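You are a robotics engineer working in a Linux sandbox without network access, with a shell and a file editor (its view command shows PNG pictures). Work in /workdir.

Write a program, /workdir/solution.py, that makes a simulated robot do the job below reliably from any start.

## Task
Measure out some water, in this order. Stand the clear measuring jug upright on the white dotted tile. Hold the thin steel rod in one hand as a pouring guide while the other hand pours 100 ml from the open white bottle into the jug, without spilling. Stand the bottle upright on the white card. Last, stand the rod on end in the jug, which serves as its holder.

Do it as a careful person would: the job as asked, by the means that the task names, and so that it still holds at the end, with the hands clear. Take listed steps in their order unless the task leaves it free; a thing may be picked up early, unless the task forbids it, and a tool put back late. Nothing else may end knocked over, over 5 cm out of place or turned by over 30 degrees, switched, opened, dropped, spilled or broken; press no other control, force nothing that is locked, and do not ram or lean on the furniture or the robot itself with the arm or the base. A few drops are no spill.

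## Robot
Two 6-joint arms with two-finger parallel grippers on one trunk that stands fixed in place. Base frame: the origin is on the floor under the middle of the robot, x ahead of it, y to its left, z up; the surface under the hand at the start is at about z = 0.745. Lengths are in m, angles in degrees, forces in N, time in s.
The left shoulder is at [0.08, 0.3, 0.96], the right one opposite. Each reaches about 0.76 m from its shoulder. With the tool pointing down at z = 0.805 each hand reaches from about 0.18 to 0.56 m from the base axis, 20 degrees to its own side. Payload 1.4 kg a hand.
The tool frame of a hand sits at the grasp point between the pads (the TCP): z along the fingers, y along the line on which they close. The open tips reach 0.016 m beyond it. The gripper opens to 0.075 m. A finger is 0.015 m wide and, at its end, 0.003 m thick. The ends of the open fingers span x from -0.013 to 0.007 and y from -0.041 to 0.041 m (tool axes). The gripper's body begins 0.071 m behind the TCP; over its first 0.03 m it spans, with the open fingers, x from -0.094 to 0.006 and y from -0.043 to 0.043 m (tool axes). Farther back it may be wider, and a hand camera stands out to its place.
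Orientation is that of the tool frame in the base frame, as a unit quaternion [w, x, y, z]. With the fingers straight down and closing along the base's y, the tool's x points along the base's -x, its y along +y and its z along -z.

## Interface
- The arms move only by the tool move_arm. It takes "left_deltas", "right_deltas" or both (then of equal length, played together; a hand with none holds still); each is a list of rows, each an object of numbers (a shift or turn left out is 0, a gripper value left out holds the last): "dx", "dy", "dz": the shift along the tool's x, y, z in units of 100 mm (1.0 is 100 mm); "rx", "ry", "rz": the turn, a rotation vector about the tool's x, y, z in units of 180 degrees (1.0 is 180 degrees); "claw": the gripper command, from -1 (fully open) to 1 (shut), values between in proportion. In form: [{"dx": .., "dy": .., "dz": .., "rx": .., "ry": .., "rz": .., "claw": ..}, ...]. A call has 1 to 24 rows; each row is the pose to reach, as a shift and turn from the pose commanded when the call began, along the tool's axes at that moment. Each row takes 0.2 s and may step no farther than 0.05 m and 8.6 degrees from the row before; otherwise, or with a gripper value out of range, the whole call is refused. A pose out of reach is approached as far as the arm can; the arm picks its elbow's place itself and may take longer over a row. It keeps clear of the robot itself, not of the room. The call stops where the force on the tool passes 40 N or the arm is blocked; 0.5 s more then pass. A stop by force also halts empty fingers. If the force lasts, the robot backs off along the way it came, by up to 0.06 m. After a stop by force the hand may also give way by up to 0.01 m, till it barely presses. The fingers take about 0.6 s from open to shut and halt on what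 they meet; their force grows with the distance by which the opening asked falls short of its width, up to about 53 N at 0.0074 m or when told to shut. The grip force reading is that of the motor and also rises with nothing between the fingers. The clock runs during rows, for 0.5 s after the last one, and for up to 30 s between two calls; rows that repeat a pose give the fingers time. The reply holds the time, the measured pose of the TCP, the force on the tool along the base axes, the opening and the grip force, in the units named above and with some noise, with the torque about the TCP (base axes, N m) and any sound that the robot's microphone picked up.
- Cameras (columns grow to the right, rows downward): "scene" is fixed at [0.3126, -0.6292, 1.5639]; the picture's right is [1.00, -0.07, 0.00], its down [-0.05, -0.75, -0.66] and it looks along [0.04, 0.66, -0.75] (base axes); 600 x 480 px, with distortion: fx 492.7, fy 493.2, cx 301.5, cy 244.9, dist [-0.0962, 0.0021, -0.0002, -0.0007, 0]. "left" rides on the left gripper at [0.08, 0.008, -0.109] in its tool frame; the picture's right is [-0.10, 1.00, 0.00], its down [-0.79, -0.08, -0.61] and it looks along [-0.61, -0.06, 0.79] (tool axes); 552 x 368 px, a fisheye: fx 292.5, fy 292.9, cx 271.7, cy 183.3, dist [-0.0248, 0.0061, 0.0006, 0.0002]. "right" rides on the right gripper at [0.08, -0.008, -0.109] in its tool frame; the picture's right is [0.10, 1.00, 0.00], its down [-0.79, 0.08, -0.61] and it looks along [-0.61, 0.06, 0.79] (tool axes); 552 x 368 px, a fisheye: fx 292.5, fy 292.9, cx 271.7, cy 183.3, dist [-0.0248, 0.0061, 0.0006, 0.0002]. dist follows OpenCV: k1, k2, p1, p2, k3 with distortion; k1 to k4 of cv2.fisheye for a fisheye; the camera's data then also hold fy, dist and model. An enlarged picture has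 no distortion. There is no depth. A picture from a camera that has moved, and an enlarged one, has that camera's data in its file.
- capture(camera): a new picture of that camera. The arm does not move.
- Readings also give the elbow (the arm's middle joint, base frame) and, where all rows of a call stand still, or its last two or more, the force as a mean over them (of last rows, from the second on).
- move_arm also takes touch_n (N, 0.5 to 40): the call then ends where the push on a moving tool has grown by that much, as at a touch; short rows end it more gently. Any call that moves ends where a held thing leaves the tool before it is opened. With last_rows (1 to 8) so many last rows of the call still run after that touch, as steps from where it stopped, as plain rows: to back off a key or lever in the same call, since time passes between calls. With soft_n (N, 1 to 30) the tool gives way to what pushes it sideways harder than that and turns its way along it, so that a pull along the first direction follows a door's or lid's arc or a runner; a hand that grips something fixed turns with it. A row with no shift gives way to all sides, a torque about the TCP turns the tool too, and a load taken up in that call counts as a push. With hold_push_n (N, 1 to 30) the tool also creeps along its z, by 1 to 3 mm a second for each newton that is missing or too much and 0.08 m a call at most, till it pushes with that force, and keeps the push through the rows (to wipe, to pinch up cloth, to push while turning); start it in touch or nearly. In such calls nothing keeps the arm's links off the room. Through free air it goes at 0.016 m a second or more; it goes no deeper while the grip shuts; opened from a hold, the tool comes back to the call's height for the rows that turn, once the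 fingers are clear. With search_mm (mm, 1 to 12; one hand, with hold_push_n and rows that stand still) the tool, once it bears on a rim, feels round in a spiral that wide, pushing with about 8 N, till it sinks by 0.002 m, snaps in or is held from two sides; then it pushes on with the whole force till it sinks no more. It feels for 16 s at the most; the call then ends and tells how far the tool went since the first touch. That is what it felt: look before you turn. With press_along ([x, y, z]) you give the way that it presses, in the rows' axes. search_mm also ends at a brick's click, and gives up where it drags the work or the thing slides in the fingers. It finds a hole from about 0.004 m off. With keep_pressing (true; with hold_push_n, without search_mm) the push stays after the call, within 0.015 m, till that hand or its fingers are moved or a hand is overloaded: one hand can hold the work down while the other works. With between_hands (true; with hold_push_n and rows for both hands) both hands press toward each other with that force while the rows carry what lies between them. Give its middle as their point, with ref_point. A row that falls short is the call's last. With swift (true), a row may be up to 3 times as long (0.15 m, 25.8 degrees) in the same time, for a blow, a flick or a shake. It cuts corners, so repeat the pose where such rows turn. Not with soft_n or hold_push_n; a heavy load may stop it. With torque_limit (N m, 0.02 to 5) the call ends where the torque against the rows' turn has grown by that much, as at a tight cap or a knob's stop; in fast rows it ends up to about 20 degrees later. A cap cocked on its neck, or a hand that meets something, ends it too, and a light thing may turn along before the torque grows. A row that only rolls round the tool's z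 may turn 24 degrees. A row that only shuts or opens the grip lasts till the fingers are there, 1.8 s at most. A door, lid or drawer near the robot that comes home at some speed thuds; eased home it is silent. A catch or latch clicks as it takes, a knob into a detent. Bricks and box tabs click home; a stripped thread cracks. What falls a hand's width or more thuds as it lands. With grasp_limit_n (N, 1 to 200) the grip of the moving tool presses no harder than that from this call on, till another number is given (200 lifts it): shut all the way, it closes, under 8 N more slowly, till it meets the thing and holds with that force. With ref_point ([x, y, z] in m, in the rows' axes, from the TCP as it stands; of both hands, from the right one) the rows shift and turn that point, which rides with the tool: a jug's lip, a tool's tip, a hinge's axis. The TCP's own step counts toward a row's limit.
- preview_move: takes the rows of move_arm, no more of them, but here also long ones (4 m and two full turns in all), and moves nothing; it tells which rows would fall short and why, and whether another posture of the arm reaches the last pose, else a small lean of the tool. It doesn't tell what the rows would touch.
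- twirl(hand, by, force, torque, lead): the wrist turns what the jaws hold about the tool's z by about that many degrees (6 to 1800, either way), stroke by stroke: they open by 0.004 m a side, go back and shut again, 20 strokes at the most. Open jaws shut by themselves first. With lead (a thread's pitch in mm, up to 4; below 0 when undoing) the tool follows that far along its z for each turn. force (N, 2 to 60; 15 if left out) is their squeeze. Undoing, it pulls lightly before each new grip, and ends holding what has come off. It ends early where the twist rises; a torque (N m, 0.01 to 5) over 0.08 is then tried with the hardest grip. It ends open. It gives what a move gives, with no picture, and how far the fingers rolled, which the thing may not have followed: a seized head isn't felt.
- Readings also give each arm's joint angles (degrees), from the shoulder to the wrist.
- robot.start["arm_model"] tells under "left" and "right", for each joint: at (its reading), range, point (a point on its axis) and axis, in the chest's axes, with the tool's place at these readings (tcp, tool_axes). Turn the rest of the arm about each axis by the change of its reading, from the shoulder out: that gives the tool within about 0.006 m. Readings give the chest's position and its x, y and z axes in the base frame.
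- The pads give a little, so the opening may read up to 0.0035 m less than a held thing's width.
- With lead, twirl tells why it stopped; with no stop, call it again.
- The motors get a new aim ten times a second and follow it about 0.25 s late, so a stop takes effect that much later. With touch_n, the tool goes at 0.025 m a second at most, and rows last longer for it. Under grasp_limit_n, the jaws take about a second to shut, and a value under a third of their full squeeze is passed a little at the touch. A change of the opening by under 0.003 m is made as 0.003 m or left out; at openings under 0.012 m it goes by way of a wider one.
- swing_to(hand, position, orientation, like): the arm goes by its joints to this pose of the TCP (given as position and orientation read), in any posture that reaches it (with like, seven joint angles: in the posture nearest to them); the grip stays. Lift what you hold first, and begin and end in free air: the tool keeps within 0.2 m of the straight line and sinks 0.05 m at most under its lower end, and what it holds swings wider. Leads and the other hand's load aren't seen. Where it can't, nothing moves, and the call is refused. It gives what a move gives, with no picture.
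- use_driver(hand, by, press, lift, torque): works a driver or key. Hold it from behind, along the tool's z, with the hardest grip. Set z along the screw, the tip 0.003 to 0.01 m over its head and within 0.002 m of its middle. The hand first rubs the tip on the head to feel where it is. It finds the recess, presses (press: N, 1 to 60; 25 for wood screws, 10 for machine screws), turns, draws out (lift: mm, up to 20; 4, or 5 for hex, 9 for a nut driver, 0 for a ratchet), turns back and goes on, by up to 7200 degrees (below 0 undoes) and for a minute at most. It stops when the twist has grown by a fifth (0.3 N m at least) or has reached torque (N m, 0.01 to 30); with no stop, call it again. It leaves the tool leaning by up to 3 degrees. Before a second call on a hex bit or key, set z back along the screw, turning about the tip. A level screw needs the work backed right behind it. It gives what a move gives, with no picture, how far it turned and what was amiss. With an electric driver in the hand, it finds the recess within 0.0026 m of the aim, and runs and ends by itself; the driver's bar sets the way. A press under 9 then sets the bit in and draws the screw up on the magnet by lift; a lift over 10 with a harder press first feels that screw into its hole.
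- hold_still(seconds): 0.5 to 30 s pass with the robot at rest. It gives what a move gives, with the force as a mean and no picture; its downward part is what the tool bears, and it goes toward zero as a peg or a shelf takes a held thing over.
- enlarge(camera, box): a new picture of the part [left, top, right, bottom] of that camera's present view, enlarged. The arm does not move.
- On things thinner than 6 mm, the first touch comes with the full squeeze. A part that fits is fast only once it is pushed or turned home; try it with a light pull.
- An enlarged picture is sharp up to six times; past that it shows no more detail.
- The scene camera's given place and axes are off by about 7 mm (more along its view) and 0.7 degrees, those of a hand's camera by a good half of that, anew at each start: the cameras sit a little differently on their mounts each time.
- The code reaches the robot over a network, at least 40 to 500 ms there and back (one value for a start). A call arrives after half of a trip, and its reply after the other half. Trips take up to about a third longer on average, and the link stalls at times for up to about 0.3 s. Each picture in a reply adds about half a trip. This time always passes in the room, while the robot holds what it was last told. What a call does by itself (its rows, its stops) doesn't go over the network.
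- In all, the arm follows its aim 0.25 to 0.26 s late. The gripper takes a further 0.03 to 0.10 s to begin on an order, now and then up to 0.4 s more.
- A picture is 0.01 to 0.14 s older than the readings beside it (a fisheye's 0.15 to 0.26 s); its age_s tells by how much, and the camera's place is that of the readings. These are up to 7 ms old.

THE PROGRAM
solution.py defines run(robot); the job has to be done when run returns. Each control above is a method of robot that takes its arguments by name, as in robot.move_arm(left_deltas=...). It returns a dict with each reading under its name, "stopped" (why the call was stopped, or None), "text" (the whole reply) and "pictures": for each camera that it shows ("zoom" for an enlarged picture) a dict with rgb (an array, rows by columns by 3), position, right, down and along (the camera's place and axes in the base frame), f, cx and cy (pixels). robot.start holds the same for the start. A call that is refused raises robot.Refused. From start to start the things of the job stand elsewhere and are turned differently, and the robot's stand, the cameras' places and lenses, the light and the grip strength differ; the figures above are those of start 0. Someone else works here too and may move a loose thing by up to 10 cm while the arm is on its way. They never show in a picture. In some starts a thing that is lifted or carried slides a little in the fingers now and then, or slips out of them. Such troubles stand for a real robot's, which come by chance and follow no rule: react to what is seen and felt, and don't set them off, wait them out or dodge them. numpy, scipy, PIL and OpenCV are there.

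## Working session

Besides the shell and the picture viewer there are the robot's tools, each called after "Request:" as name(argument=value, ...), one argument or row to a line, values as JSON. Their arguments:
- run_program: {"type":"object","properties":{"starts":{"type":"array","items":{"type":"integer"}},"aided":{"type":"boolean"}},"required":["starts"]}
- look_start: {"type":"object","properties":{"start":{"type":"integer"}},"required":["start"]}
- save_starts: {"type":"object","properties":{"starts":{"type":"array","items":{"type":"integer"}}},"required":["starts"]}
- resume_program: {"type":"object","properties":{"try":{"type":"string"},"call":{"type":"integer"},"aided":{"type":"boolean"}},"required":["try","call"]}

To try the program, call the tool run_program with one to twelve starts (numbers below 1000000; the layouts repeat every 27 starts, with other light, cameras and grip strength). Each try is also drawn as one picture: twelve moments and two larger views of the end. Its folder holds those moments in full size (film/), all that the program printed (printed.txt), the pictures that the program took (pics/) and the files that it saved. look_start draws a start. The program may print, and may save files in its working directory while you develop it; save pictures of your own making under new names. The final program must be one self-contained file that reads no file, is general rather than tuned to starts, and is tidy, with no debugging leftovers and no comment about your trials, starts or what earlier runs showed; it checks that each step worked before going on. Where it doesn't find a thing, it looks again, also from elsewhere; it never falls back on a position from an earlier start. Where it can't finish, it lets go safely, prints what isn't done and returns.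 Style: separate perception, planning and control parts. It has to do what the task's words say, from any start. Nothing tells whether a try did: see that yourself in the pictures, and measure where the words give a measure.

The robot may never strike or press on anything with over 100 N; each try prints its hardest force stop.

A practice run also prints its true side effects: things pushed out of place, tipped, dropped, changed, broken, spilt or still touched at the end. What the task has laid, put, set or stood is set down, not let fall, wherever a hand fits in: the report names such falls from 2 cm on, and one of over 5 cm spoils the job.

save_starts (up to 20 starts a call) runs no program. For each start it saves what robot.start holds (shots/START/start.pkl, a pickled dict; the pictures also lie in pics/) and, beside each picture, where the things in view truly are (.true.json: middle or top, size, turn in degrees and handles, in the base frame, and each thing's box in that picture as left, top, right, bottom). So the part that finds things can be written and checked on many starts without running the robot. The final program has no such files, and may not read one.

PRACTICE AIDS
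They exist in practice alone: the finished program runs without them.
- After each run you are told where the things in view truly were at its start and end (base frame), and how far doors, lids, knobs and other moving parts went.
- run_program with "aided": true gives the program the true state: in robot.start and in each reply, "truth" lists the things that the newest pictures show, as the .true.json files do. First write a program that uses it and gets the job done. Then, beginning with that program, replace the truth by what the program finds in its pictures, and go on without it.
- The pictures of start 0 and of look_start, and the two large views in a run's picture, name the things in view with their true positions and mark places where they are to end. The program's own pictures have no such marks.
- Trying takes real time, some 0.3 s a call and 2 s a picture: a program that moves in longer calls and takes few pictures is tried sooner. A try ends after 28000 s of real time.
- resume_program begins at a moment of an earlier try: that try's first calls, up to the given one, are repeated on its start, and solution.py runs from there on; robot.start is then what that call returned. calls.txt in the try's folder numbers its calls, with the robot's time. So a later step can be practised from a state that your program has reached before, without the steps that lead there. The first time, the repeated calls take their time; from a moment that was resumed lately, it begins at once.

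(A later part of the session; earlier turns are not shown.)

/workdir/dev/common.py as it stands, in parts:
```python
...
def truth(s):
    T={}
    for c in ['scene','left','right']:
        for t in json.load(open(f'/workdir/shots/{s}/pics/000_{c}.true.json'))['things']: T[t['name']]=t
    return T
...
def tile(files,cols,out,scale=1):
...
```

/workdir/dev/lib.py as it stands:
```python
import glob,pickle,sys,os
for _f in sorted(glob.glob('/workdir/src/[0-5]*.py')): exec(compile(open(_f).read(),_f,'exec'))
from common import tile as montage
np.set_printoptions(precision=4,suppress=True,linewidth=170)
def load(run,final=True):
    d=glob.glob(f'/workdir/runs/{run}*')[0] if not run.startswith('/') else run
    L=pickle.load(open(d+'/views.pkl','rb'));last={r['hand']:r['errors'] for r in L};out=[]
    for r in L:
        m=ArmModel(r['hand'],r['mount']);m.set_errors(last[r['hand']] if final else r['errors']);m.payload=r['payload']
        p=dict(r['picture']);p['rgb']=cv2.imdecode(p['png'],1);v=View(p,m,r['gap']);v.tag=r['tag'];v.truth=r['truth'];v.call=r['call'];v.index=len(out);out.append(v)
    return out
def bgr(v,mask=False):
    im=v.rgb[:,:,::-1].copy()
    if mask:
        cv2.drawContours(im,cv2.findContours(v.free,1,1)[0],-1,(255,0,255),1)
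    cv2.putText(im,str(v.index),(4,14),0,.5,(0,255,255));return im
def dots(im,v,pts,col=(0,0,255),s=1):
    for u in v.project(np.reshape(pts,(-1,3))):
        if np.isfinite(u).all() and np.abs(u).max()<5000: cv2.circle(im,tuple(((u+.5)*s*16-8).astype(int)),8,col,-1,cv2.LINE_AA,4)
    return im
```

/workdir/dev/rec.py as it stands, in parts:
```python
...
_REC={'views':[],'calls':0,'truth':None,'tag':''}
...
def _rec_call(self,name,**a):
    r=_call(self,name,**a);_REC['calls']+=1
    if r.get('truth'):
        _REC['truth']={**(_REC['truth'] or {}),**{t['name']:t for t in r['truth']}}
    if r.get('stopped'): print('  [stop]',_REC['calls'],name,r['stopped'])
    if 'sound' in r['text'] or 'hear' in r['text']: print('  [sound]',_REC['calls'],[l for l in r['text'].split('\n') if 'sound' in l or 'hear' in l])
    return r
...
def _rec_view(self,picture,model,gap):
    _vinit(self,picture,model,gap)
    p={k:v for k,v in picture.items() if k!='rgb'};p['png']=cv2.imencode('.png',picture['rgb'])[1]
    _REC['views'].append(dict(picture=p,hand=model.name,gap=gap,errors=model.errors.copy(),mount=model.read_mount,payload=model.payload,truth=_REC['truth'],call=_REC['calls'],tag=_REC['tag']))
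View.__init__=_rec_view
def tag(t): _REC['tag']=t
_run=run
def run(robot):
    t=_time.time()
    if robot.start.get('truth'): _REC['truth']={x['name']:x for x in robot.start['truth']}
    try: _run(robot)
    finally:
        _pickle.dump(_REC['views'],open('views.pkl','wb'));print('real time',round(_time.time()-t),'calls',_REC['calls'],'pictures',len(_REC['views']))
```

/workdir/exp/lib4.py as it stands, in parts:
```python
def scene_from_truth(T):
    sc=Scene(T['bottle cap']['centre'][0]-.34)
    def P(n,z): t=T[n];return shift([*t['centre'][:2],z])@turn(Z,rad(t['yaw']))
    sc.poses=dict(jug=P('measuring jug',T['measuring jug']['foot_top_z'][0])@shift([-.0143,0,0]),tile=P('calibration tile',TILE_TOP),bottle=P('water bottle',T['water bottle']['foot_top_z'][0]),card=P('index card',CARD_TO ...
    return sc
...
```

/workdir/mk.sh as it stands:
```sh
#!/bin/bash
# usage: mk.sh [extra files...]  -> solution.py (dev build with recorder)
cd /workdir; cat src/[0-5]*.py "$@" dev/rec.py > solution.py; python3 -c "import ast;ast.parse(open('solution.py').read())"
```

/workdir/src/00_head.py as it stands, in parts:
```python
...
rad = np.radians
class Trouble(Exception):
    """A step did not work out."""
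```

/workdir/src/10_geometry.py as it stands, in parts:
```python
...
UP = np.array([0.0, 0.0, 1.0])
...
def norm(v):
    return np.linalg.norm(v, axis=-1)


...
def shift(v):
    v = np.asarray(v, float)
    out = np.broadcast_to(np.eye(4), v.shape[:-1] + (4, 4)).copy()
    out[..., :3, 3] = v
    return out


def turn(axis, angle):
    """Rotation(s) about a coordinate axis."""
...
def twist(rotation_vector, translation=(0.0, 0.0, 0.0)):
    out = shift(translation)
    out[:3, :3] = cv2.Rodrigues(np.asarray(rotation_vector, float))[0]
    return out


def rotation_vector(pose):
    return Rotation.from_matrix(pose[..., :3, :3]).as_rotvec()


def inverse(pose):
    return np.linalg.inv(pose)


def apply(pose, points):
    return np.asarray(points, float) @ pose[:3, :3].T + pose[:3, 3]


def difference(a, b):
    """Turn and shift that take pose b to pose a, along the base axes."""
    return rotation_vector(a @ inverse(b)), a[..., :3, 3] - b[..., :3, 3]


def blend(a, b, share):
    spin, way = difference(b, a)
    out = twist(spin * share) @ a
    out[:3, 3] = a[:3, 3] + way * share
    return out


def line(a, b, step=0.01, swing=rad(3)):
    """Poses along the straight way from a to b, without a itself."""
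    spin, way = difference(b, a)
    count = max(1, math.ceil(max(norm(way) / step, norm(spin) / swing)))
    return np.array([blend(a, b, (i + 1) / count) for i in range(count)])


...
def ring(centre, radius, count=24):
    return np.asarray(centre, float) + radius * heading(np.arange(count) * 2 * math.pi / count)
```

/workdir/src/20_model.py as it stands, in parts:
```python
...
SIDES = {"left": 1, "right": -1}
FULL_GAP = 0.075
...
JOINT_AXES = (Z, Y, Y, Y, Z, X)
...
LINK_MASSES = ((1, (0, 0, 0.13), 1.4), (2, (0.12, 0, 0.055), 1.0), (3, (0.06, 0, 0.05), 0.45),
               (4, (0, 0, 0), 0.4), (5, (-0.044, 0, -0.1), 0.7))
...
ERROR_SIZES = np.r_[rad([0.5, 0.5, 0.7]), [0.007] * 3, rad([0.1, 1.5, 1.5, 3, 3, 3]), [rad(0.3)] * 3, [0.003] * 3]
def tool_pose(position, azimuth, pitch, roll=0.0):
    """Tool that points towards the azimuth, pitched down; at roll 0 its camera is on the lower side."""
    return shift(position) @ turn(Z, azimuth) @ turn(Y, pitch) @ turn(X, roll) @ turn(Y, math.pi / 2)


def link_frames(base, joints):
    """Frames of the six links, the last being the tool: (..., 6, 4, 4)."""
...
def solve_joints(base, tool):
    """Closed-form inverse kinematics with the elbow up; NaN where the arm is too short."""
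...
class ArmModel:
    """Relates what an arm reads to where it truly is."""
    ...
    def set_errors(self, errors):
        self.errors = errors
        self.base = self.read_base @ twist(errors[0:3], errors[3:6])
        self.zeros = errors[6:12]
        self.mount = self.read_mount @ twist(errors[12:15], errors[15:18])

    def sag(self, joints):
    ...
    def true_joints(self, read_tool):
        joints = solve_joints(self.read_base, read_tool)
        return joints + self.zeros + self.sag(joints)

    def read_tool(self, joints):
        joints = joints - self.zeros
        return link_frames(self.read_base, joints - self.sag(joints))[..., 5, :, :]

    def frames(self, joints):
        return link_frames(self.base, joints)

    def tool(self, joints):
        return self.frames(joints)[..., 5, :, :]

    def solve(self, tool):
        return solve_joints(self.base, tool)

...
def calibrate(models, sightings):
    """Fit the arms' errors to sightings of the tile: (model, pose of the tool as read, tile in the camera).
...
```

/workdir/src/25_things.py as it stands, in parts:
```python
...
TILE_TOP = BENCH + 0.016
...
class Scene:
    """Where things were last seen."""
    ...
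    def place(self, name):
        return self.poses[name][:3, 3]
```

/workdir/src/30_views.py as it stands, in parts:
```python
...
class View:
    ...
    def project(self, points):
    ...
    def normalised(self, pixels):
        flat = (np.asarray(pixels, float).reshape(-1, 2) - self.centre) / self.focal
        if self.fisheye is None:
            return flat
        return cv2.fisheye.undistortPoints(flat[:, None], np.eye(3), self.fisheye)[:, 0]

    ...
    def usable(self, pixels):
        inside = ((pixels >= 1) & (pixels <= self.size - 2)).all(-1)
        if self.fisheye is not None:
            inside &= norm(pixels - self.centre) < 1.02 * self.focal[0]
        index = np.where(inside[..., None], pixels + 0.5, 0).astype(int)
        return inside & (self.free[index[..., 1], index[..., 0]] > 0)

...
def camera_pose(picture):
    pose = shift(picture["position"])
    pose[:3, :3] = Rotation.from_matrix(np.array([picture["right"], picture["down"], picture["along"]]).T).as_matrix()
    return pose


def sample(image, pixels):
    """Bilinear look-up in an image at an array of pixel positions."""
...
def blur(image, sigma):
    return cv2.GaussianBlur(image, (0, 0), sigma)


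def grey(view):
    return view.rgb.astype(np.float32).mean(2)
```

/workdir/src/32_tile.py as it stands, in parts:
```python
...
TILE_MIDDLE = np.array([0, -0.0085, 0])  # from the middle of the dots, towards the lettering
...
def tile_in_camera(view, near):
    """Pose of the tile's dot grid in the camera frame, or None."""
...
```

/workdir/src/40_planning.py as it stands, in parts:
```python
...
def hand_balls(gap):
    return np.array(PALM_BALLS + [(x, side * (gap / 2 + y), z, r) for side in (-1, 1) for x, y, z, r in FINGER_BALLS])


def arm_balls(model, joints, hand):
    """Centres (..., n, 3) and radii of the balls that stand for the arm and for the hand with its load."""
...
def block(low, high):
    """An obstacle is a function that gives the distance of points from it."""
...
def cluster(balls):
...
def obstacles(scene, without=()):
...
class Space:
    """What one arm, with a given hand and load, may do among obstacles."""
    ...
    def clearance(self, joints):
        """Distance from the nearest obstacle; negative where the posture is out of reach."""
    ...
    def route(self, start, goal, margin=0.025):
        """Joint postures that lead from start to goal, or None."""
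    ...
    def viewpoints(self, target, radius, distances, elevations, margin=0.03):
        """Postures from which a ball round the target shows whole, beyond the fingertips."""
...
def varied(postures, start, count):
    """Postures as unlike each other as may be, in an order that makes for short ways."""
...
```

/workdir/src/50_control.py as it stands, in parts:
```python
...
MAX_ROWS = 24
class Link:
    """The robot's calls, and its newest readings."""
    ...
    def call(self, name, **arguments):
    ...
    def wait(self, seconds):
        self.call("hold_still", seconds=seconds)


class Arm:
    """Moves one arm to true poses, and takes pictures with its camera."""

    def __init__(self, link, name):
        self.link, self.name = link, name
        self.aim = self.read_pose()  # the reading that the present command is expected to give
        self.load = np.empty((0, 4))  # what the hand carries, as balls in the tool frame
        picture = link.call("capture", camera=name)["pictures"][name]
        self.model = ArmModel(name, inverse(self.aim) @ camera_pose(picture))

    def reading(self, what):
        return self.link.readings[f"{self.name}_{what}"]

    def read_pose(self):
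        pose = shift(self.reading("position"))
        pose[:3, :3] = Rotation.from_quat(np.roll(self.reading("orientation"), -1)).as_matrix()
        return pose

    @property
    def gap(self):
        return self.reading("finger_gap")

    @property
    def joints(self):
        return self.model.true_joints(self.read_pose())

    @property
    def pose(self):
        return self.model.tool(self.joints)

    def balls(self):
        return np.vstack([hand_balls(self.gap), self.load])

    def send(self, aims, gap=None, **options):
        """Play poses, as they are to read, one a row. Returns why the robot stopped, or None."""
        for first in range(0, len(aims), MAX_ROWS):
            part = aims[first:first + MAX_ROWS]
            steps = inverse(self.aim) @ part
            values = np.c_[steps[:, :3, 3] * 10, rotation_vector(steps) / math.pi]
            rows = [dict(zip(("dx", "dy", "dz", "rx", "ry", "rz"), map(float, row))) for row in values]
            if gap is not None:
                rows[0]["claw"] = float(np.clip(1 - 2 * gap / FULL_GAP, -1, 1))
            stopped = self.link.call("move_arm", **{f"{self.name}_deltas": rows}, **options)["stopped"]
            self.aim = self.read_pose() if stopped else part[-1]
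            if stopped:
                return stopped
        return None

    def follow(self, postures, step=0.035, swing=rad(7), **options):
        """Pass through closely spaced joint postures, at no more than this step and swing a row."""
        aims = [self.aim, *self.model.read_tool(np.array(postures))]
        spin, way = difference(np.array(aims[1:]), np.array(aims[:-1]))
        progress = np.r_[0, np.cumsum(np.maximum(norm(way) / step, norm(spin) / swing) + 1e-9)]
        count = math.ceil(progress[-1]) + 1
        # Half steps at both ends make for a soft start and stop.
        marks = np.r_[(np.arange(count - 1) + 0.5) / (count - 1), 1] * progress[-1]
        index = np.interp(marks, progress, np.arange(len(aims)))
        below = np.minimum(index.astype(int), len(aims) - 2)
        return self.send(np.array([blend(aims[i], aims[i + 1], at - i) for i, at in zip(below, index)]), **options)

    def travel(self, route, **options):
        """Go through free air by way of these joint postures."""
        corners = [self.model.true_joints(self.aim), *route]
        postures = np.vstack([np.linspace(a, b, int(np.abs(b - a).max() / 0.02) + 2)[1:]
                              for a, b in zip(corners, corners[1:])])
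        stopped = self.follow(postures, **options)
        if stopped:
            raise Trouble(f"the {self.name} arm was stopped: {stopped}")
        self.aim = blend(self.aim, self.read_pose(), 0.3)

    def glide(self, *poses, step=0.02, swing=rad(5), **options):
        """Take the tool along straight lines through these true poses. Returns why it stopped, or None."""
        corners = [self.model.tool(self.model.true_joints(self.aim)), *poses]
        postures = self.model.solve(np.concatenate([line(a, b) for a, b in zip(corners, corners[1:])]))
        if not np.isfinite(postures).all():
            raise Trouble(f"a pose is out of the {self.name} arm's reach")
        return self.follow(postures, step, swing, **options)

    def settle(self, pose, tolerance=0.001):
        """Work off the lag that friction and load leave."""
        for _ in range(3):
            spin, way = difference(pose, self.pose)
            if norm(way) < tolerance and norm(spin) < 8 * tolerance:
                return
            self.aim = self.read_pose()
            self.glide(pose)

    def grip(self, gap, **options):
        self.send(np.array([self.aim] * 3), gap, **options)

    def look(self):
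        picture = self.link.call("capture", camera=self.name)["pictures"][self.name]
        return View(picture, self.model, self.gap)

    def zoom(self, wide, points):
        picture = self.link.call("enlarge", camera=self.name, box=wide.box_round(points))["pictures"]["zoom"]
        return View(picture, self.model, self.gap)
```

```bash
cd /workdir && python3 - <<'EOF'
p='/workdir/src/50_control.py';s=open(p).read()
a=s.index('class Arm:');b=s.index('    def look(self):')
s=s[:a]+'''class Arm:
    """Moves one arm to true poses, and takes pictures with its camera."""

    def __init__(self, link, name):
        self.link, self.name = link, name
        self.command = self.read_pose()
        self.trim = np.zeros(6)  # added to the commanded joint angles to make up for friction and load
        self.load = np.empty((0, 4))  # what the hand carries, as balls in the tool frame
        picture = link.call("capture", camera=name)["pictures"][name]
        self.model = ArmModel(name, inverse(self.command) @ camera_pose(picture))

    def reading(self, what):
        return self.link.readings[f"{self.name}_{what}"]

    def read_pose(self):
        pose = shift(self.reading("position"))
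        pose[:3, :3] = Rotation.from_quat(np.roll(self.reading("orientation"), -1)).as_matrix()
        return pose

    @property
    def gap(self):
        return self.reading("finger_gap")

    @property
    def joints(self):
        return self.model.true_joints(self.read_pose())

    @property
    def pose(self):
        return self.model.tool(self.joints)

    @property
    def wanted(self):
        """The joint angles that the present command is meant to give."""
        return self.model.true_joints(self.command) - self.trim

    def balls(self):
        return np.vstack([hand_balls(self.gap), self.load])

    def send(self, commands, gap=None, **options):
        """Play commanded poses, one a row. Returns why the robot stopped, or None."""
        for first in range(0, len(commands), MAX_ROWS):
            part = commands[first:first + MAX_ROWS]
            steps = inverse(self.command) @ part
            values = np.c_[steps[:, :3, 3] * 10, rotation_vector(steps) / math.pi]
            rows = [dict(zip(("dx", "dy", "dz", "rx", "ry", "rz"), map(float, row))) for row in values]
            if gap is not None:
                rows[0]["claw"] = float(np.clip(1 - 2 * gap / FULL_GAP, -1, 1))
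            stopped = self.link.call("move_arm", **{f"{self.name}_deltas": rows}, **options)["stopped"]
            if stopped:
                self.command, self.trim = self.read_pose(), np.zeros(6)
                return stopped
            self.command = part[-1]
        return None

    def follow(self, postures, step=0.035, swing=rad(7), **options):
        """Pass through closely spaced joint postures, at no more than this step and swing a row."""
        poses = [self.command, *self.model.read_tool(np.array(postures) + self.trim)]
        spin, way = difference(np.array(poses[1:]), np.array(poses[:-1]))
        progress = np.r_[0, np.cumsum(np.maximum(norm(way) / step, norm(spin) / swing) + 1e-9)]
        count = math.ceil(progress[-1]) + 1
        # Half steps at both ends make for a soft start and stop.
        marks = np.r_[(np.arange(count - 1) + 0.5) / (count - 1), 1] * progress[-1]
        index = np.interp(marks, progress, np.arange(len(poses)))
        below = np.minimum(index.astype(int), len(poses) - 2)
        return self.send(np.array([blend(poses[i], poses[i + 1], at - i) for i, at in zip(below, index)]), **options)

    def travel(self, route, **options):
        """Go through free air by way of these joint postures."""
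        corners, self.trim = [self.wanted, *route], np.zeros(6)
        postures = np.vstack([np.linspace(a, b, int(np.abs(b - a).max() / 0.02) + 2)[1:]
                              for a, b in zip(corners, corners[1:])])
        self.insist(self.follow(postures, **options))

    def reach(self, *poses, step=0.02, swing=rad(5), **options):
        """Take the tool along straight lines through these true poses. Returns why it stopped, or None."""
        corners = [self.model.tool(self.wanted), *poses]
        postures = self.model.solve(np.concatenate([line(a, b) for a, b in zip(corners, corners[1:])]))
        if not np.isfinite(postures).all():
            raise Trouble(f"a pose is out of the {self.name} arm's reach")
        return self.follow(postures, step, swing, **options)

    def glide(self, *poses, **options):
        self.insist(self.reach(*poses, **options))

    def insist(self, stopped):
        if stopped:
            raise Trouble(f"the {self.name} arm was stopped: {stopped}")

    def settle(self, tolerance=0.0012):
        """Work off the lag that friction and load leave."""
        wanted = self.wanted
        for _ in range(4):
            spin, way = difference(self.model.tool(wanted), self.pose)
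            if norm(way) < tolerance and norm(spin) < 8 * tolerance:
                return
            self.trim = np.clip(self.trim + wanted - self.joints, -0.06, 0.06)
            self.insist(self.follow([wanted]))

    def grip(self, gap, **options):
        self.send(np.array([self.command] * 3), gap, **options)

'''+s[b:]
open(p,'w').write(s)
p='/workdir/dev/rec.py';s=open(p).read()
s=s.replace("def tag(t)","""_send=Arm.send;_REC['moves']=[]
def _rec_send(self,commands,gap=None,**o):
    q0=solve_joints(self.model.read_base,self.read_pose());r=_send(self,commands,gap,**o)
    _REC['moves'].append(dict(hand=self.name,call=_REC['calls'],tag=_REC['tag'],cmd=solve_joints(self.model.read_base,commands),q0=q0,q=solve_joints(self.model.read_base,self.read_pose()),stop=r,F=self.reading('wrist_force'),gap=self.gap,grip=self.reading('grip_force'),trim=self.trim.copy(),t=self.link.readings['time']))
    return r
Arm.send=_rec_send
def tag(t)""").replace("_pickle.dump(_REC['views'],open('views.pkl','wb'));","_pickle.dump(_REC['views'],open('views.pkl','wb'));_pickle.dump(_REC['moves'],open('moves.pkl','wb'));")
s=s.replace("tag=_REC['tag']))\nView","tag=_REC['tag'],t=_REC.get('t')))\nView").replace("_REC['calls']+=1","_REC['calls']+=1;_REC['t']=r.get('time',_REC.get('t'))")
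open(p,'w').write(s)
EOF
cat > exp/e6.py <<'EOF'
def park(h): return tool_pose([.27,.33*SIDES[h],1.0],-rad(20)*SIDES[h],rad(78))
def run(robot):
    link=Link(robot);link.wait(.5);arms={h:Arm(link,h) for h in SIDES};L,R=arms['left'],arms['right']
    a=L.pose;a[0,3]=.28;L.glide(a,park('left'))
    a=R.pose;a[2,3]=.93;a[0,3]=min(a[0,3],.48);R.glide(a,tool_pose([a[0,3],-.32,1.0],0,rad(75)),park('right'))
    tag('survey');sc=Scene();slab=block([.15,-.5,0],[2,.5,.94])
    def sp_(arm):
        o=[a for a in arms.values() if a is not arm][0]
        return Space(arm.model,arm.balls(),obstacles(sc)+[slab,cluster(np.c_[arm_balls(o.model,o.joints,o.balls())])])
    for h,arm in arms.items():
        arm.home=arm.joints;arm.look();s=SIDES[h]
        for P in (tool_pose([.27,.13*s,1.0],-rad(25)*s,rad(80)),tool_pose([.25,.0,1.0],-rad(0)*s,rad(85)),tool_pose([.3,.22*s,1.0],-rad(80)*s,rad(80))):
            q=arm.model.solve(P);print(h,sp_(arm).clearance(q));r=sp_(arm).route(arm.joints,q)
            if r: arm.travel(r);arm.look()
        arm.travel(sp_(arm).route(arm.joints,arm.home))
    true=scene_from_truth(_REC['truth']);sc.bench_edge=true.bench_edge;c=true.place('tile');sight=[];tag('cal')
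    for arm in arms.values():
        sp=sp_(arm)
        V=sp.viewpoints(c,.06,(.25,.42),(rad(35),rad(88)));print(len(V))
        for q in varied(V,arm.joints,10):
            r=sp.route(arm.joints,q)
            if r is None: print('no route');continue
            arm.travel(r);w=arm.look();z=arm.zoom(w,ring(c,.085));T=tile_in_camera(z,c)
            if T is None: print('no tile',len(_REC['views'])-1)
            else: sight.append((arm.model,z.read_tool,T))
        arm.travel(sp.route(arm.joints,arm.home))
    T,mis=calibrate([a.model for a in arms.values()],sight);off=apply(T,TILE_MIDDLE)-c;print('cal',off,mis.round(1))
    for a in arms.values(): a.look();print(a.name,(a.model.errors/ERROR_SIZES).round(1))
EOF
./mk.sh exp/lib4.py exp/e6.py
```

```text
(no output)
```

Request:
run_program(
  starts=[100,101,102,103,104,105],
  aided=true,
)

```text
start 100: the program ran to its end; ended at 130 s after 86 calls; force stops 0; side effects: none; picture: runs/012_start100/film.png
truly, at the start (base frame, m): measuring jug middle [0.576, 0.16, 0.817], turned 47.0 degrees; calibration tile middle [0.336, 0.039, 0.753], turned -101.0 degrees; extension bar middle [0.345, 0.227, 0.754], turned 108.0 degrees; water bottle middle [0.41, -0.242, 0.839], turned -99.0 degrees; index card middle [0.519, -0.206, 0.746], turned 3.0 degrees; bottle cap middle [0.58, 0.32, 0.753], turned 0.0 degrees
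truly, at the end (base frame, m): measuring jug middle [0.576, 0.16, 0.817], turned 47.0 degrees; calibration tile middle [0.336, 0.039, 0.753], turned -101.0 degrees; extension bar middle [0.345, 0.227, 0.754], turned 108.0 degrees; water bottle middle [0.41, -0.242, 0.839], turned -99.0 degrees; index card middle [0.519, -0.206, 0.746], turned 3.0 degrees; bottle cap middle [0.58, 0.32, 0.753], turned 0.0 degrees
left 0.016615493068691957
left 0.03234910753046719
left -0.012844843954731809
right 0.016770926755129735
right 0.03234910753046719
right 0.043151922469877764
123
117
cal [-0.0092  0.0015  0.    ] [0.7 0.2 1.3 0.9 0.7 0.8 1.6 0.3 0.5 0.2 0.9 0.5 0.5 0.9 0.4 1.2 0.6 0.7 0.9 0.3]
left [ 0.5 -2.5  0.2  0.8  0.1  0.2  0.   0.3  0.7  1.1  0.4 -0.8 -0.   0.4 -0.2  1.3 -1.1  1.4]
right [-0.9 -1.6  0.7 -0.8 -0.1  0.1  0.1 -0.   0.1 -0.3  0.5 -1.9 -0.4  0.2  0.  -0.4  0.7 -0.6]
real time 117 calls 86 pictures 50

start 101: the program ran to its end; ended at 133 s after 89 calls; force stops 0; side effects: none; picture: runs/012_start101/film.png
truly, at the start (base frame, m): measuring jug middle [0.521, 0.211, 0.817], turned -119.0 degrees; calibration tile middle [0.345, 0.05, 0.753], turned 14.0 degrees; extension bar middle [0.283, 0.216, 0.754], turned -106.0 degrees; water bottle middle [0.289, -0.167, 0.839], turned -117.0 degrees; index card middle [0.521, -0.034, 0.746], turned 40.0 degrees; bottle cap middle [0.53, 0.37, 0.753], turned 0.0 degrees
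truly, at the end (base frame, m): measuring jug middle [0.521, 0.211, 0.817], turned -119.0 degrees; calibration tile middle [0.345, 0.05, 0.753], turned 14.0 degrees; extension bar middle [0.283, 0.216, 0.754], turned -106.0 degrees; water bottle middle [0.289, -0.167, 0.839], turned -117.0 degrees; index card middle [0.521, -0.034, 0.746], turned 40.0 degrees; bottle cap middle [0.53, 0.37, 0.753], turned 0.0 degrees
truly, parts that move: right wall cupboard door turns from 0 (shut) to 108 (open) degrees: 0 at the start, 0 to 0 on the way, 0 at the end
left 0.016615493068691957
left 0.03234910753046719
left -0.012844843954731809
right 0.016770926755129735
right 0.03234910753046719
right 0.043151922469877764
82
68
cal [-0.0029  0.0009  0.    ] [0.8 0.3 0.5 0.7 0.3 0.5 0.8 1.  0.8 0.5 0.7 0.9 0.6 0.5 0.4 0.3 0.7 0.6 1.3 0.6]
left [ 0.5 -1.4 -0.3 -0.1 -0.3  0.1 -0.  -0.3  0.7 -0.3  0.4  0.6 -0.5 -0.3 -0.2  0.1 -0.9  2.1]
right [-0.8 -1.2  0.3  0.1  0.3 -0.6  0.  -0.3 -0.2  0.2  0.2 -1.1  0.5  0.1  0.1 -0.6  0.6  2.9]
real time 120 calls 89 pictures 50

start 102: the program ran to its end; ended at 102 s after 86 calls; force stops 0; side effects: none; picture: runs/012_start102/film.png
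truly, at the start (base frame, m): measuring jug middle [0.608, 0.089, 0.817], turned -48.0 degrees; calibration tile middle [0.475, -0.135, 0.753], turned 113.0 degrees; extension bar middle [0.459, 0.247, 0.754], turned 80.0 degrees; water bottle middle [0.5, -0.282, 0.839], turned -161.0 degrees; index card middle [0.656, -0.222, 0.746], turned -47.0 degrees; bottle cap middle [0.63, 0.27, 0.753], turned 0.0 degrees
truly, at the end (base frame, m): measuring jug middle [0.608, 0.089, 0.817], turned -48.0 degrees; calibration tile middle [0.475, -0.135, 0.753], turned 113.0 degrees; extension bar middle [0.459, 0.247, 0.754], turned 80.0 degrees; water bottle middle [0.5, -0.282, 0.839], turned -161.0 degrees; index card middle [0.656, -0.222, 0.746], turned -47.0 degrees; bottle cap middle [0.63, 0.27, 0.753], turned 0.0 degrees
truly, parts that move: right wall cupboard door turns from 0 (shut) to 108 (open) degrees: 0 at the start, 0 to 0 on the way, 0 at the end
left 0.016615493068691957
left 0.03234910753046719
left -0.012844843954731809
right 0.016770926755129735
right 0.03234910753046719
right 0.043151922469877764
23
108
cal [0.0005 0.002  0.    ] [1.1 0.7 0.4 0.8 0.4 0.9 1.4 0.7 1.5 0.7 1.1 0.9 0.8 0.3 0.6 1.1 1.1 0.8 0.7 0.6]
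left [ 0.7 -1.3 -0.5 -0.6 -0.2 -0.  -0.1 -0.4  0.2 -0.6  0.2  1.7 -1.3 -0.3  0.3 -1.  -1.2 -2.1]
right [-0.2 -2.  -0.1  0.6  0.2  0.1 -0.  -0.   0.6  0.  -0.2  1.2  0.7  0.4  0.5 -0.3  0.5 -0.2]
real time 100 calls 86 pictures 50

start 103: the program ran to its end; ended at 96 s after 86 calls; force stops 0; side effects: none; picture: runs/012_start103/film.png
truly, at the start (base frame, m): measuring jug middle [0.568, -0.014, 0.817], turned -2.0 degrees; calibration tile middle [0.388, 0.106, 0.753], turned -79.0 degrees; extension bar middle [0.403, 0.274, 0.754], turned 71.0 degrees; water bottle middle [0.317, -0.229, 0.839], turned -28.0 degrees; index card middle [0.494, -0.184, 0.746], turned -16.0 degrees; bottle cap middle [0.58, 0.32, 0.753], turned 0.0 degrees
truly, at the end (base frame, m): measuring jug middle [0.568, -0.014, 0.817], turned -2.0 degrees; calibration tile middle [0.388, 0.106, 0.753], turned -79.0 degrees; extension bar middle [0.403, 0.274, 0.754], turned 71.0 degrees; water bottle middle [0.317, -0.229, 0.839], turned -28.0 degrees; index card middle [0.494, -0.184, 0.746], turned -16.0 degrees; bottle cap middle [0.58, 0.32, 0.753], turned 0.0 degrees
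truly, parts that move: right wall cupboard door turns from 0 (shut) to 108 (open) degrees: 0 at the start, 0 to 0 on the way, 0 at the end
left 0.016615493068691957
left 0.03234910753046719
left -0.012844843954731809
right 0.016770926755129735
right 0.03234910753046719
right 0.043151922469877764
94
47
cal [ 0.0108 -0.0061  0.    ] [1.3 0.6 1.6 2.4 1.  1.2 1.7 0.9 2.8 5.7 1.  0.5 0.9 1.2 0.9 0.6 1.6 1.5 0.6 0.8]
left [ 1.  -0.8 -1.3 -0.9 -0.1  0.8 -0.2 -0.5  0.8 -2.1 -0.2  1.  -1.1 -1.  -0.5 -0.6  0.8 -0.9]
right [-0.3 -0.1  0.4  0.9  0.1 -0.7  0.1 -0.7 -0.1 -0.2 -1.   0.7  0.5  0.9  0.5  1.1 -0.3 -0. ]
real time 102 calls 86 pictures 50

start 104: the program ran to its end; ended at 137 s after 88 calls; force stops 0; side effects: none; picture: runs/012_start104/film.png
truly, at the start (base frame, m): measuring jug middle [0.572, 0.152, 0.817], turned 56.0 degrees; calibration tile middle [0.313, -0.031, 0.753], turned -26.0 degrees; extension bar middle [0.4, 0.129, 0.754], turned 101.0 degrees; water bottle middle [0.473, -0.157, 0.839], turned -72.0 degrees; index card middle [0.608, -0.14, 0.746], turned 82.0 degrees; bottle cap middle [0.58, 0.32, 0.753], turned 0.0 degrees
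truly, at the end (base frame, m): measuring jug middle [0.572, 0.152, 0.817], turned 56.0 degrees; calibration tile middle [0.313, -0.031, 0.753], turned -26.0 degrees; extension bar middle [0.4, 0.129, 0.754], turned 101.0 degrees; water bottle middle [0.473, -0.157, 0.839], turned -72.0 degrees; index card middle [0.608, -0.14, 0.746], turned 82.0 degrees; bottle cap middle [0.58, 0.32, 0.753], turned 0.0 degrees
truly, parts that move: right wall cupboard door turns from 0 (shut) to 108 (open) degrees: 0 at the start, 0 to 0 on the way, 0 at the end
left 0.016615493068691957
left 0.03234910753046719
left -0.012844843954731809
right 0.016770926755129735
right 0.03234910753046719
right 0.043151922469877764
119
no tile 25
181
no tile 35
no tile 41
no tile 43
cal [0.0108 0.0001 0.    ] [0.6 0.9 0.8 0.6 0.9 0.4 1.  0.7 0.8 0.6 0.9 0.8 0.7 1.8 0.7 0.8]
left [ 1.2 -0.9  1.6  0.6  0.5  0.2  0.2 -0.3  0.2 -0.6 -1.2  0.2 -0.   0.3  0.1  0.7  0.3  1.9]
right [-0.2 -1.6 -0.9 -0.6 -0.5  1.  -0.1  0.1  0.4 -1.4  0.7  0.1  0.8 -1.1 -0.5 -1.3 -0.9  2. ]
real time 118 calls 88 pictures 50

start 105: the program ran to its end; ended at 102 s after 86 calls; force stops 0; side effects: none; picture: runs/012_start105/film.png
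truly, at the start (base frame, m): measuring jug middle [0.589, 0.099, 0.817], turned 24.0 degrees; calibration tile middle [0.411, 0.034, 0.753], turned -73.0 degrees; extension bar middle [0.505, 0.294, 0.754], turned -35.0 degrees; water bottle middle [0.371, -0.109, 0.839], turned 139.0 degrees; index card middle [0.62, -0.084, 0.746], turned -137.0 degrees; bottle cap middle [0.63, 0.32, 0.753], turned 0.0 degrees
truly, at the end (base frame, m): measuring jug middle [0.589, 0.099, 0.817], turned 24.0 degrees; calibration tile middle [0.411, 0.034, 0.753], turned -73.0 degrees; extension bar middle [0.505, 0.294, 0.754], turned -35.0 degrees; water bottle middle [0.371, -0.109, 0.839], turned 139.0 degrees; index card middle [0.62, -0.084, 0.746], turned -137.0 degrees; bottle cap middle [0.63, 0.32, 0.753], turned 0.0 degrees
truly, parts that move: right wall cupboard door turns from 0 (shut) to 108 (open) degrees: 0 at the start, 0 to 0 on the way, 0 at the end
left 0.016615493068691957
left 0.03234910753046719
left -0.012844843954731809
right 0.016770926755129735
right 0.03234910753046719
right 0.043151922469877764
98
96
no tile 29
no tile 45
cal [-0.0065 -0.0025  0.    ] [0.4 0.4 0.9 0.9 0.3 0.6 1.3 0.6 1.  0.5 1.  0.6 0.6 1.2 0.6 0.8 1.4 1.4]
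left [ 0.4 -1.9 -0.4 -1.2  0.1 -0.1 -0.1  0.  -0.  -0.3 -0.1 -0.  -0.1  1.1  1.  -0.7 -0.9  0.6]
right [-1.4 -1.9 -0.8  1.2 -0.1 -0.6 -0.1 -0.2 -0.1  1.4  0.2  0.3 -0.6 -0.7 -0.6  0.2  0.4 -0.8]
real time 104 calls 86 pictures 50
```

```bash
ls /workdir/runs
```

```text
003_start12
004_start26
005_start26
006_start12
006_start8
007_start4
008_start0
009_start0
010_start0
011_start0
012_start100
012_start101
012_start102
012_start103
012_start104
012_start105
```

```bash
cd /workdir
cat > src/32_tile.py <<'EOF'
# ======================================================================================
# Perception: the tile
# ======================================================================================

DOT_PITCH, DOT_RADIUS = 0.012, 0.0023
TILE_DOTS = np.array([[(i - 3) * DOT_PITCH, (j - 2.5) * DOT_PITCH, 0] for i in range(7) for j in range(6)])
TILE_MIDDLE = np.array([0, -0.0085, 0])  # from the middle of the dots, towards the lettering


def dark_spots(view, near, reach=0.12, step=0.0005):
    """Places, level with the tile's top, of spots that look like its dots."""
    points = sheet(shift([near[0], near[1], TILE_TOP]), reach, step)
    pixels = view.project(points)
    light = blur(np.log(sample(grey(view), pixels) + 10), 0.7 * DOT_RADIUS / step)
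    xx, yy, xy = (cv2.Sobel(light, cv2.CV_32F, *order, scale=0.25) for order in ((2, 0), (0, 2), (1, 1)))
    strength = ((xx + yy) / 2 - np.hypot((xx - yy) / 2, xy)) * (DOT_RADIUS / step) ** 2
    peaks = (strength == cv2.dilate(strength, np.ones((13, 13)))) & (strength > 0.03) & view.usable(pixels)
    return points[peaks][np.argsort(-strength[peaks])[:150]]


def dot_lattice(spots):
    """Places of all of TILE_DOTS, up to a half turn, if enough of the spots lie in that pattern."""
    places = spots[:, :2]
    apart = norm(places[:, None] - places)
    for seed in np.argsort(np.abs(np.sort(apart, 1)[:, 1:5] - DOT_PITCH).sum(1))[:15]:
        steps = places[np.argsort(apart[seed])[1:5]] - places[seed]
        areas = steps[0, 0] * steps[:, 1] - steps[0, 1] * steps[:, 0]
        if not 0.6 < areas.max() / DOT_PITCH ** 2 < 1.6:
            continue
        cells = (places - places[seed]) @ np.linalg.inv(np.array([steps[0], steps[areas.argmax()]]))
        for reach, slack in ((1, 0.25), (2, 0.25), (3, 0.15), (6, 0.12), (6, 0.1)):
            whole = np.round(cells)
            fits = (np.abs(cells - whole).max(1) < slack) & (np.abs(whole).max(1) <= reach)
            mapping = cv2.findHomography(places[fits], whole[fits])[0] if fits.sum() >= 6 else None
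            if mapping is None:
                break
            cells = cv2.perspectiveTransform(places[None], mapping)[0]
        else:
            pattern = TILE_DOTS[:, :2] / DOT_PITCH + [3, 2.5]
            trials = np.array([turned + [i, j] for turned in (pattern, pattern[:, ::-1] * [-1, 1])
                               for i in range(-6, 7) for j in range(-6, 7)])
            counts = (norm(trials[:, :, None] - whole[fits]) < 0.1).any(2).sum(1)
            second, best = np.argsort(counts)[-2:]
            if counts[best] >= max(30, counts[second] + 3):
                found = cv2.perspectiveTransform(trials[best][None], np.linalg.inv(mapping))[0]
                return np.c_[found, spots[0, 2] + 0 * found[:, 0]]
    return None


def dot_offsets(image, pixels_of):
    """How far each dot lies from where it is expected, and how dark it is against the tile.

    pixels_of gives the pixels at which points in the frame of the dots are expected.
    """
    window = sheet(np.eye(4), 0.0048, 0.0003).reshape(-1, 3)
    window = window[norm(window) < 0.0048]
    rim = norm(window) > 0.0038
    plane = np.c_[window[:, :2], np.ones(len(window))]
    light = sample(image, pixels_of(TILE_DOTS[:, None] + window))
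    dark = 1 - light / np.maximum(light[:, rim] @ np.linalg.pinv(plane[rim]).T @ plane.T, 1)
    depth = np.percentile(dark, 93, axis=1, keepdims=True)
    weight = np.clip(dark / np.maximum(depth, 1e-3), 0.25, 0.75) - 0.25 + 1e-9
    offsets = weight @ window / weight.sum(1, keepdims=True)
    inside = norm(window - offsets[:, None]) < DOT_RADIUS
    is_round = np.abs(2 * weight - inside).sum(1) < 0.5 * inside.sum(1)
    return offsets, np.where(is_round, depth[:, 0], 0)


def pose_from_dots(view, dots, pixels):
    flat = view.normalised(pixels)
    _, spin, way = cv2.solvePnP(dots, flat, np.eye(3), None, flags=cv2.SOLVEPNP_IPPE)
    spin, way = cv2.solvePnPRefineLM(dots, flat, np.eye(3), None, spin, way)
    return view.pose @ twist(spin.ravel(), way.ravel())


def find_dots(view, near):
    """Pose of the tile's dots, up to a half turn, or None."""
    spots = dark_spots(view, near)
    dots = dot_lattice(spots) if len(spots) >= 30 else None
    if dots is None:
        return None
    pose, image = pose_from_dots(view, TILE_DOTS, view.project(dots)), grey(view)
    for slack in (0.001, 0.0004, 0.00025):
        offsets, depth = dot_offsets(image, lambda points: view.project(apply(pose, points)))
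        pixels = view.project(apply(pose, TILE_DOTS + offsets))
        good = (depth > 0.05) & (norm(offsets) < slack) & view.usable(pixels)
        if good.sum() < 28:
            return None
        pose = pose_from_dots(view, TILE_DOTS[good], pixels[good])
    return pose


def lettering_evidence(view, dots):
    """Positive if the tile reaches farther beyond its dots on the side of TILE_MIDDLE than on the other."""
    strips = np.array([[(x, y, 0) for x in np.linspace(-0.04, 0.04, 17)] for y in (-0.055, 0.055)])
    light = np.median(sample(grey(view), view.project(apply(dots, strips))), 1)
    return math.log((light[0] + 1) / (light[1] + 1))


EOF
cat >> src/10_geometry.py <<'EOF'
def sheet(pose, reach, step):
    """Square array of points in the xy plane of this pose."""
    ticks = np.arange(-round(reach / step), round(reach / step) + 1) * step
    x, y = np.meshgrid(ticks, ticks)
    return apply(pose, np.stack([x, y, 0 * x], -1))


EOF
cd dev; cat > t1.py <<'EOF'
from lib import *
import time
out={}
for d in sorted(glob.glob('/workdir/runs/012*')+glob.glob('/workdir/runs/007*')+glob.glob('/workdir/runs/008*')):
    V=load(d,False);row=[];S=[]
    for v in V:
        if v.tag!='cal' or v.fisheye is not None: continue
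        t=v.truth['calibration tile'];c=np.array(t['centre'])+[0,0,.008];t0=time.time();T=find_dots(v,c);dt=time.time()-t0
        if T is None: row.append(f'{v.index}:NONE');continue
        off,dep=dot_offsets(grey(v),lambda p:v.project(apply(T,p)));g=dep>.05
        if math.cos(math.atan2(T[1,0],T[0,0])-rad(t['yaw']))<0: T=T@turn(Z,math.pi)
        row.append(f'{g.sum()}/{np.median(norm(off[g]))*1e6:.0f}/{lettering_evidence(v,T):+.1f}')
        S.append(dict(hand=v.model.name,read=v.read_tool,cam=inverse(v.pose)@T,mount=v.model.read_mount,tile=t,call=v.call,index=v.index))
    out[d]=S;print(d[-12:],f'{dt:.2f}s',*row,np.degrees(math.atan2(T[1,0],T[0,0])).__round__(),t['yaw'])
pickle.dump(out,open('sight.pkl','wb'))
EOF
python3 t1.py
```

```text
s/007_start4 0.07s 42/7/+0.7 42/6/+0.8 42/8/+0.7 42/7/+0.7 42/14/+0.3 42/13/+0.7 42/7/+0.5 42/11/+1.5 42/7/+0.6 42/8/+0.8 42/8/+0.2 42/8/+0.6 42/7/+0.9 42/10/+0.9 42/8/+0.7 42/9/+0.9 42/9/+0.5 42/7/+0.6 149 148.0
s/008_start0 0.07s 42/12/+0.8 42/11/+1.7 42/7/+0.8 42/6/+0.8 42/9/+1.0 42/12/+0.8 42/9/+0.8 39/7/+0.1 42/7/+0.9 19:NONE 42/5/+1.2 42/5/+0.9 42/6/+0.7 42/6/+0.7 104 104.0
012_start100 0.07s 42/7/+0.7 42/9/+0.5 42/10/+0.8 42/7/+0.6 42/8/+0.6 42/8/+0.6 42/7/+0.7 42/7/+0.7 42/9/+0.6 42/8/+0.6 42/6/+0.9 42/5/+0.7 42/6/+0.7 42/6/+0.7 42/6/+0.7 42/8/+0.6 42/5/+0.7 42/6/+0.7 42/5/+0.7 42/5/+0.6 -106 -101.0
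012_start101 0.06s 42/9/+0.9 42/7/+0.9 42/10/+0.7 42/10/+0.8 42/10/+0.6 42/9/+0.8 42/8/+0.7 42/10/+0.5 42/7/+0.6 42/9/+0.9 42/8/+0.6 42/9/+0.7 42/9/+0.6 42/9/+0.7 42/6/+0.5 42/8/+0.9 42/10/+0.7 42/9/+0.7 42/7/+0.5 42/7/+0.6 11 14.0
012_start102 0.07s 42/6/+0.7 42/6/+0.7 42/5/+0.7 42/5/+0.7 42/6/+0.5 42/6/+0.4 42/5/+0.6 42/4/+0.9 42/5/+0.9 42/5/+0.9 42/8/+0.8 42/8/+0.5 42/8/+0.6 42/8/+0.5 42/10/+0.8 42/7/+0.9 42/7/+0.9 42/8/+0.2 42/7/+0.3 42/9/+0.7 117 113.0
012_start103 0.07s 42/8/+0.6 42/8/+0.7 42/10/+0.6 42/9/+0.6 42/9/+0.6 42/10/+0.6 42/9/+0.6 42/9/+0.6 42/11/+0.6 42/11/+0.7 42/8/+0.6 42/14/+0.6 42/8/+0.6 42/7/+0.4 42/10/+0.6 42/9/+0.5 42/9/+0.6 42/10/+0.5 42/9/+0.6 42/9/+0.7 -76 -79.0
012_start104 0.07s 42/7/+0.8 42/7/+0.7 42/8/+0.7 42/6/+0.7 42/8/+0.7 42/7/+0.6 42/7/+0.6 42/6/+0.5 42/8/+0.5 42/7/+0.7 42/7/+0.7 42/8/+0.7 42/6/+0.6 42/15/+0.2 42/8/+0.6 42/7/+0.7 42/7/+0.5 42/7/+0.7 42/6/+0.7 42/7/+0.7 -25 -26.0
012_start105 0.07s 42/9/+0.7 42/9/+0.7 42/7/+0.7 42/8/+0.7 42/7/+0.7 42/7/+0.7 42/7/+0.7 42/8/+0.7 42/8/+0.7 42/8/+0.8 29:NONE 42/8/+0.8 42/8/+0.6 42/7/+0.8 42/8/+0.7 42/7/+0.7 42/8/+0.7 42/8/+0.8 45:NONE 42/6/+0.7 -71 -73.0
```

```bash
cd /workdir/dev; cat > cal4.py <<'EOF'
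from lib import *
D=pickle.load(open('sight.pkl','rb'))
G=[]
for d,S in D.items():
    mv=pickle.load(open(d+'/moves.pkl','rb')) if os.path.exists(d+'/moves.pkl') else None
    for h in SIDES:
        s=[x for x in S if x['hand']==h];m=ArmModel(h,s[0]['mount']);q=solve_joints(m.read_base,np.array([x['read'] for x in s]))
        lag=np.zeros_like(q)
        if mv:
            for i,x in enumerate(s):
                k=[y for y in mv if y['hand']==h and y['call']<x['call']][-1];lag[i]=k['cmd'][-1]-k['q']
        t=s[0]['tile'];G.append(dict(d=d,m=m,q=q,lag=lag,cam=np.array([x['cam'] for x in s]),T=shift([*t['centre'][:2],TILE_TOP])@turn(Z,rad(t['yaw']))@shift(-TILE_MIDDLE)))
def torques(m,q):
    f=link_frames(m.read_base,q);T=np.zeros(q.shape)
    for link,c,mass in LINK_MASSES:
        p=f[:,link,:3,:3]@np.array(c,float)+f[:,link,:3,3]
        for i in range(1,min(link,5)+1): T[:,i]+=(np.cross(p-f[:,i,:3,3],-9.81*mass*UP)*f[:,i,:3,JOINT_AXES[i]]).sum(-1)
    return T
def twists(v): 
    o=shift(v[...,3:6]);o[...,:3,:3]=Rotation.from_rotvec(v[...,:3]).as_matrix();return o
for g in G:
    g['tau']=torques(g['m'],g['q']);m=g['m'];q=g['q']+m.sag(g['q']);f=link_frames(m.read_base,q);g['f']=f
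# linear analysis about a nonlinear fit
def fit(g):
    m=g['m'];q=g['q']+m.sag(g['q'])
    def r(v):
        m.set_errors(v*ERROR_SIZES);a,b=difference(m.tool(q+m.zeros)@m.mount@g['cam'],g['T']);return np.r_[np.c_[a/rad(.13),b/.0007].ravel(),v*.5]
    s=least_squares(r,np.zeros(18));r(s.x);g['x']=s.x*ERROR_SIZES;g['res']=s.fun[:-18].reshape(-1,6);g['f']=m.frames(q+m.zeros)
if __name__=='__main__':
  for g in G:
    fit(g);x=g['x'];print(g['d'][-8:],g['m'].name[0],'rms',np.sqrt((g['res']**2).mean()).round(2),'base',np.degrees(x[:3]).round(1),(x[3:6]*1e3).round(0),'q',np.degrees(x[7:12]).round(1),'cam',np.degrees(x[12:15]).round(1),(x[15:]*1e3).round(1))
  for g in G[4:8]:
    print(np.degrees(g['lag']).round(2)[:8])
EOF
python3 cal4.py
```

```text
7_start4 l rms 0.88 base [ 0.2 -0.8 -0.2] [ 1. -3. -1.] q [-0.4  0.5 -0.2  0.8  0.5] cam [-0.1 -0.2 -0.1] [-3.7  2.   1.1]
7_start4 r rms 0.95 base [-0.4 -1.1  0.2] [ 4. -3.  1.] q [ 0.   0.7 -0.2  0.1  1.3] cam [0.2 0.3 0.3] [-3.7  3.8  6.2]
8_start0 l rms 1.38 base [-0.1 -0.1 -0.6] [26. -0. -7.] q [-0.6  0.1  6.2  1.5 -0.1] cam [-0.3 -0.   0. ] [-0.9 -1.7 -7.5]
8_start0 r rms 1.77 base [-0.5 -1.3 -0.5] [-17.  -1.  -2.] q [ 0.3 -0.6 -3.3  1.1  0.4] cam [ 0.3 -0.1 -0.2] [ 1.7  1.4 10.7]
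start100 l rms 0.8 base [ 0.2 -1.2 -0.7] [19.  3.  2.] q [ 0.4  1.2  3.1  1.2 -2.4] cam [-0.   0.1 -0.1] [ 3.8 -3.4  4.3]
start100 r rms 0.75 base [-0.4 -0.8 -0.3] [-2.  2.  0.] q [-0.1  0.2 -1.   1.4 -5.6] cam [-0.1  0.   0. ] [-1.3  2.1 -2. ]
start101 l rms 0.66 base [ 0.3 -0.7 -0.6] [ 4. -1.  2.] q [-0.5  1.2 -1.   1.1  1.8] cam [-0.2 -0.1 -0.1] [ 0.3 -3.   6.6]
start101 r rms 0.7 base [-0.4 -0.6 -0.2] [ 1.  3. -4.] q [-0.5 -0.4  0.6  0.5 -3.2] cam [0.1 0.  0. ] [-1.9  1.8  9. ]
start102 l rms 0.93 base [ 0.3 -0.7 -0.5] [-3. -2. -1.] q [-0.5  0.3 -1.7  0.6  5.2] cam [-0.4 -0.1  0.1] [-3.1 -3.5 -6.8]
start102 r rms 0.83 base [-0.1 -1.  -0.3] [3. 1. 0.] q [ 0.   0.9  0.1 -0.7  3.6] cam [0.2 0.1 0.1] [-0.7  1.8 -0.8]
start103 l rms 2.38 base [ 0.5 -0.4 -0.4] [-19.   2.   7.] q [-0.8  1.4 -6.5 -0.6  2.9] cam [-0.3 -0.3 -0.1] [-1.9  2.4 -2.8]
start103 r rms 1.01 base [-0.2 -0.   0.8] [-1.  4. -5.] q [-1.2 -0.2 -0.6 -3.1  2.1] cam [0.1 0.3 0.1] [ 3.4 -0.8 -0.1]
start104 l rms 0.78 base [ 0.6 -0.4  1.1] [-6.  4.  2.] q [-0.5  0.4 -2.  -3.6  0.5] cam [-0.   0.1  0. ] [2.1 0.9 5.7]
start104 r rms 1.02 base [-0.2 -0.7 -0.6] [-15.  -4.   7.] q [ 0.1  0.5 -4.1  1.9  0.2] cam [ 0.2 -0.3 -0.1] [-3.9 -2.9  6.5]
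start105 l rms 0.75 base [ 0.2 -1.  -0.4] [-1.  4.  0.] q [ 0.1  0.1 -1.  -0.2 -0.2] cam [-0.   0.3  0.3] [-2.2 -3.1  2. ]
start105 r rms 0.91 base [-0.7 -0.9 -0.7] [14.  3. -5.] q [-0.3 -0.2  4.4  0.8  1. ] cam [-0.2 -0.2 -0.2] [ 0.7  1.1 -2.9]
[[-0.28 -0.7   0.64 -0.44  0.17 -0.22]
 [-0.35  0.73 -0.74  0.46  0.37 -0.38]
 [-0.29  0.65 -0.61  0.39  0.48  0.15]
 [ 0.47 -0.49  0.61 -0.04 -0.42  0.68]
 [-0.38 -0.75  0.72 -0.56  0.49  0.19]
 [-0.12  0.23 -0.11 -0.47  0.25 -0.12]
 [ 0.58 -0.13  0.37 -0.43 -0.81  0.63]
 [ 0.12  0.04 -0.3   0.3  -0.06 -0.59]]
[[-0.13  0.54 -0.48  0.05  0.72 -0.49]
 [ 0.08  0.04  0.4  -0.43 -0.5  -0.56]
 [ 0.28 -0.43  0.26  0.18 -0.52  0.01]
 [-0.44 -0.56  0.46 -0.21  0.54  0.19]
 [ 0.22  0.42 -0.55  0.48 -0.46  0.67]
 [-0.34  0.08  0.72 -0.64 -0.4   0.1 ]
 [ 0.07  0.2   0.14 -0.4   0.19  0.02]
 [-0.36 -0.39  0.5  -0.62  0.17 -0.07]]
[[-0.24  0.16 -0.45 -0.16 -0.29 -0.46]
 [-0.16 -0.15  0.33 -0.2   0.2  -0.22]
 [ 0.24  0.17  0.51 -0.44 -0.49 -0.21]
 [ 0.06  0.56 -0.64  0.45  0.05 -0.26]
 [-0.11  0.89 -1.06  0.64  0.59 -0.05]
 [ 0.15 -0.19  0.04 -0.07  0.21  0.66]
 [-0.16  0.36 -0.22 -0.13  0.31  0.25]
 [-0.06 -0.29  0.47 -0.34 -0.19 -0.14]]
[[ 0.05  0.27  0.16 -0.47 -0.27  0.19]
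 [ 0.14  0.8  -0.69  0.32  0.4  -0.24]
 [-0.    1.   -0.29  0.48  0.5  -0.18]
 [ 0.13 -0.14  0.4  -0.84 -0.32  0.07]
 [-0.31  0.22 -0.26  0.29  0.53  0.35]
 [-0.27  1.16 -1.29  0.75  0.02 -0.12]
 [-0.22 -0.32  0.25 -0.15  0.21 -0.31]
 [ 0.12  0.3  -0.4   0.15 -0.45 -0.31]]
```

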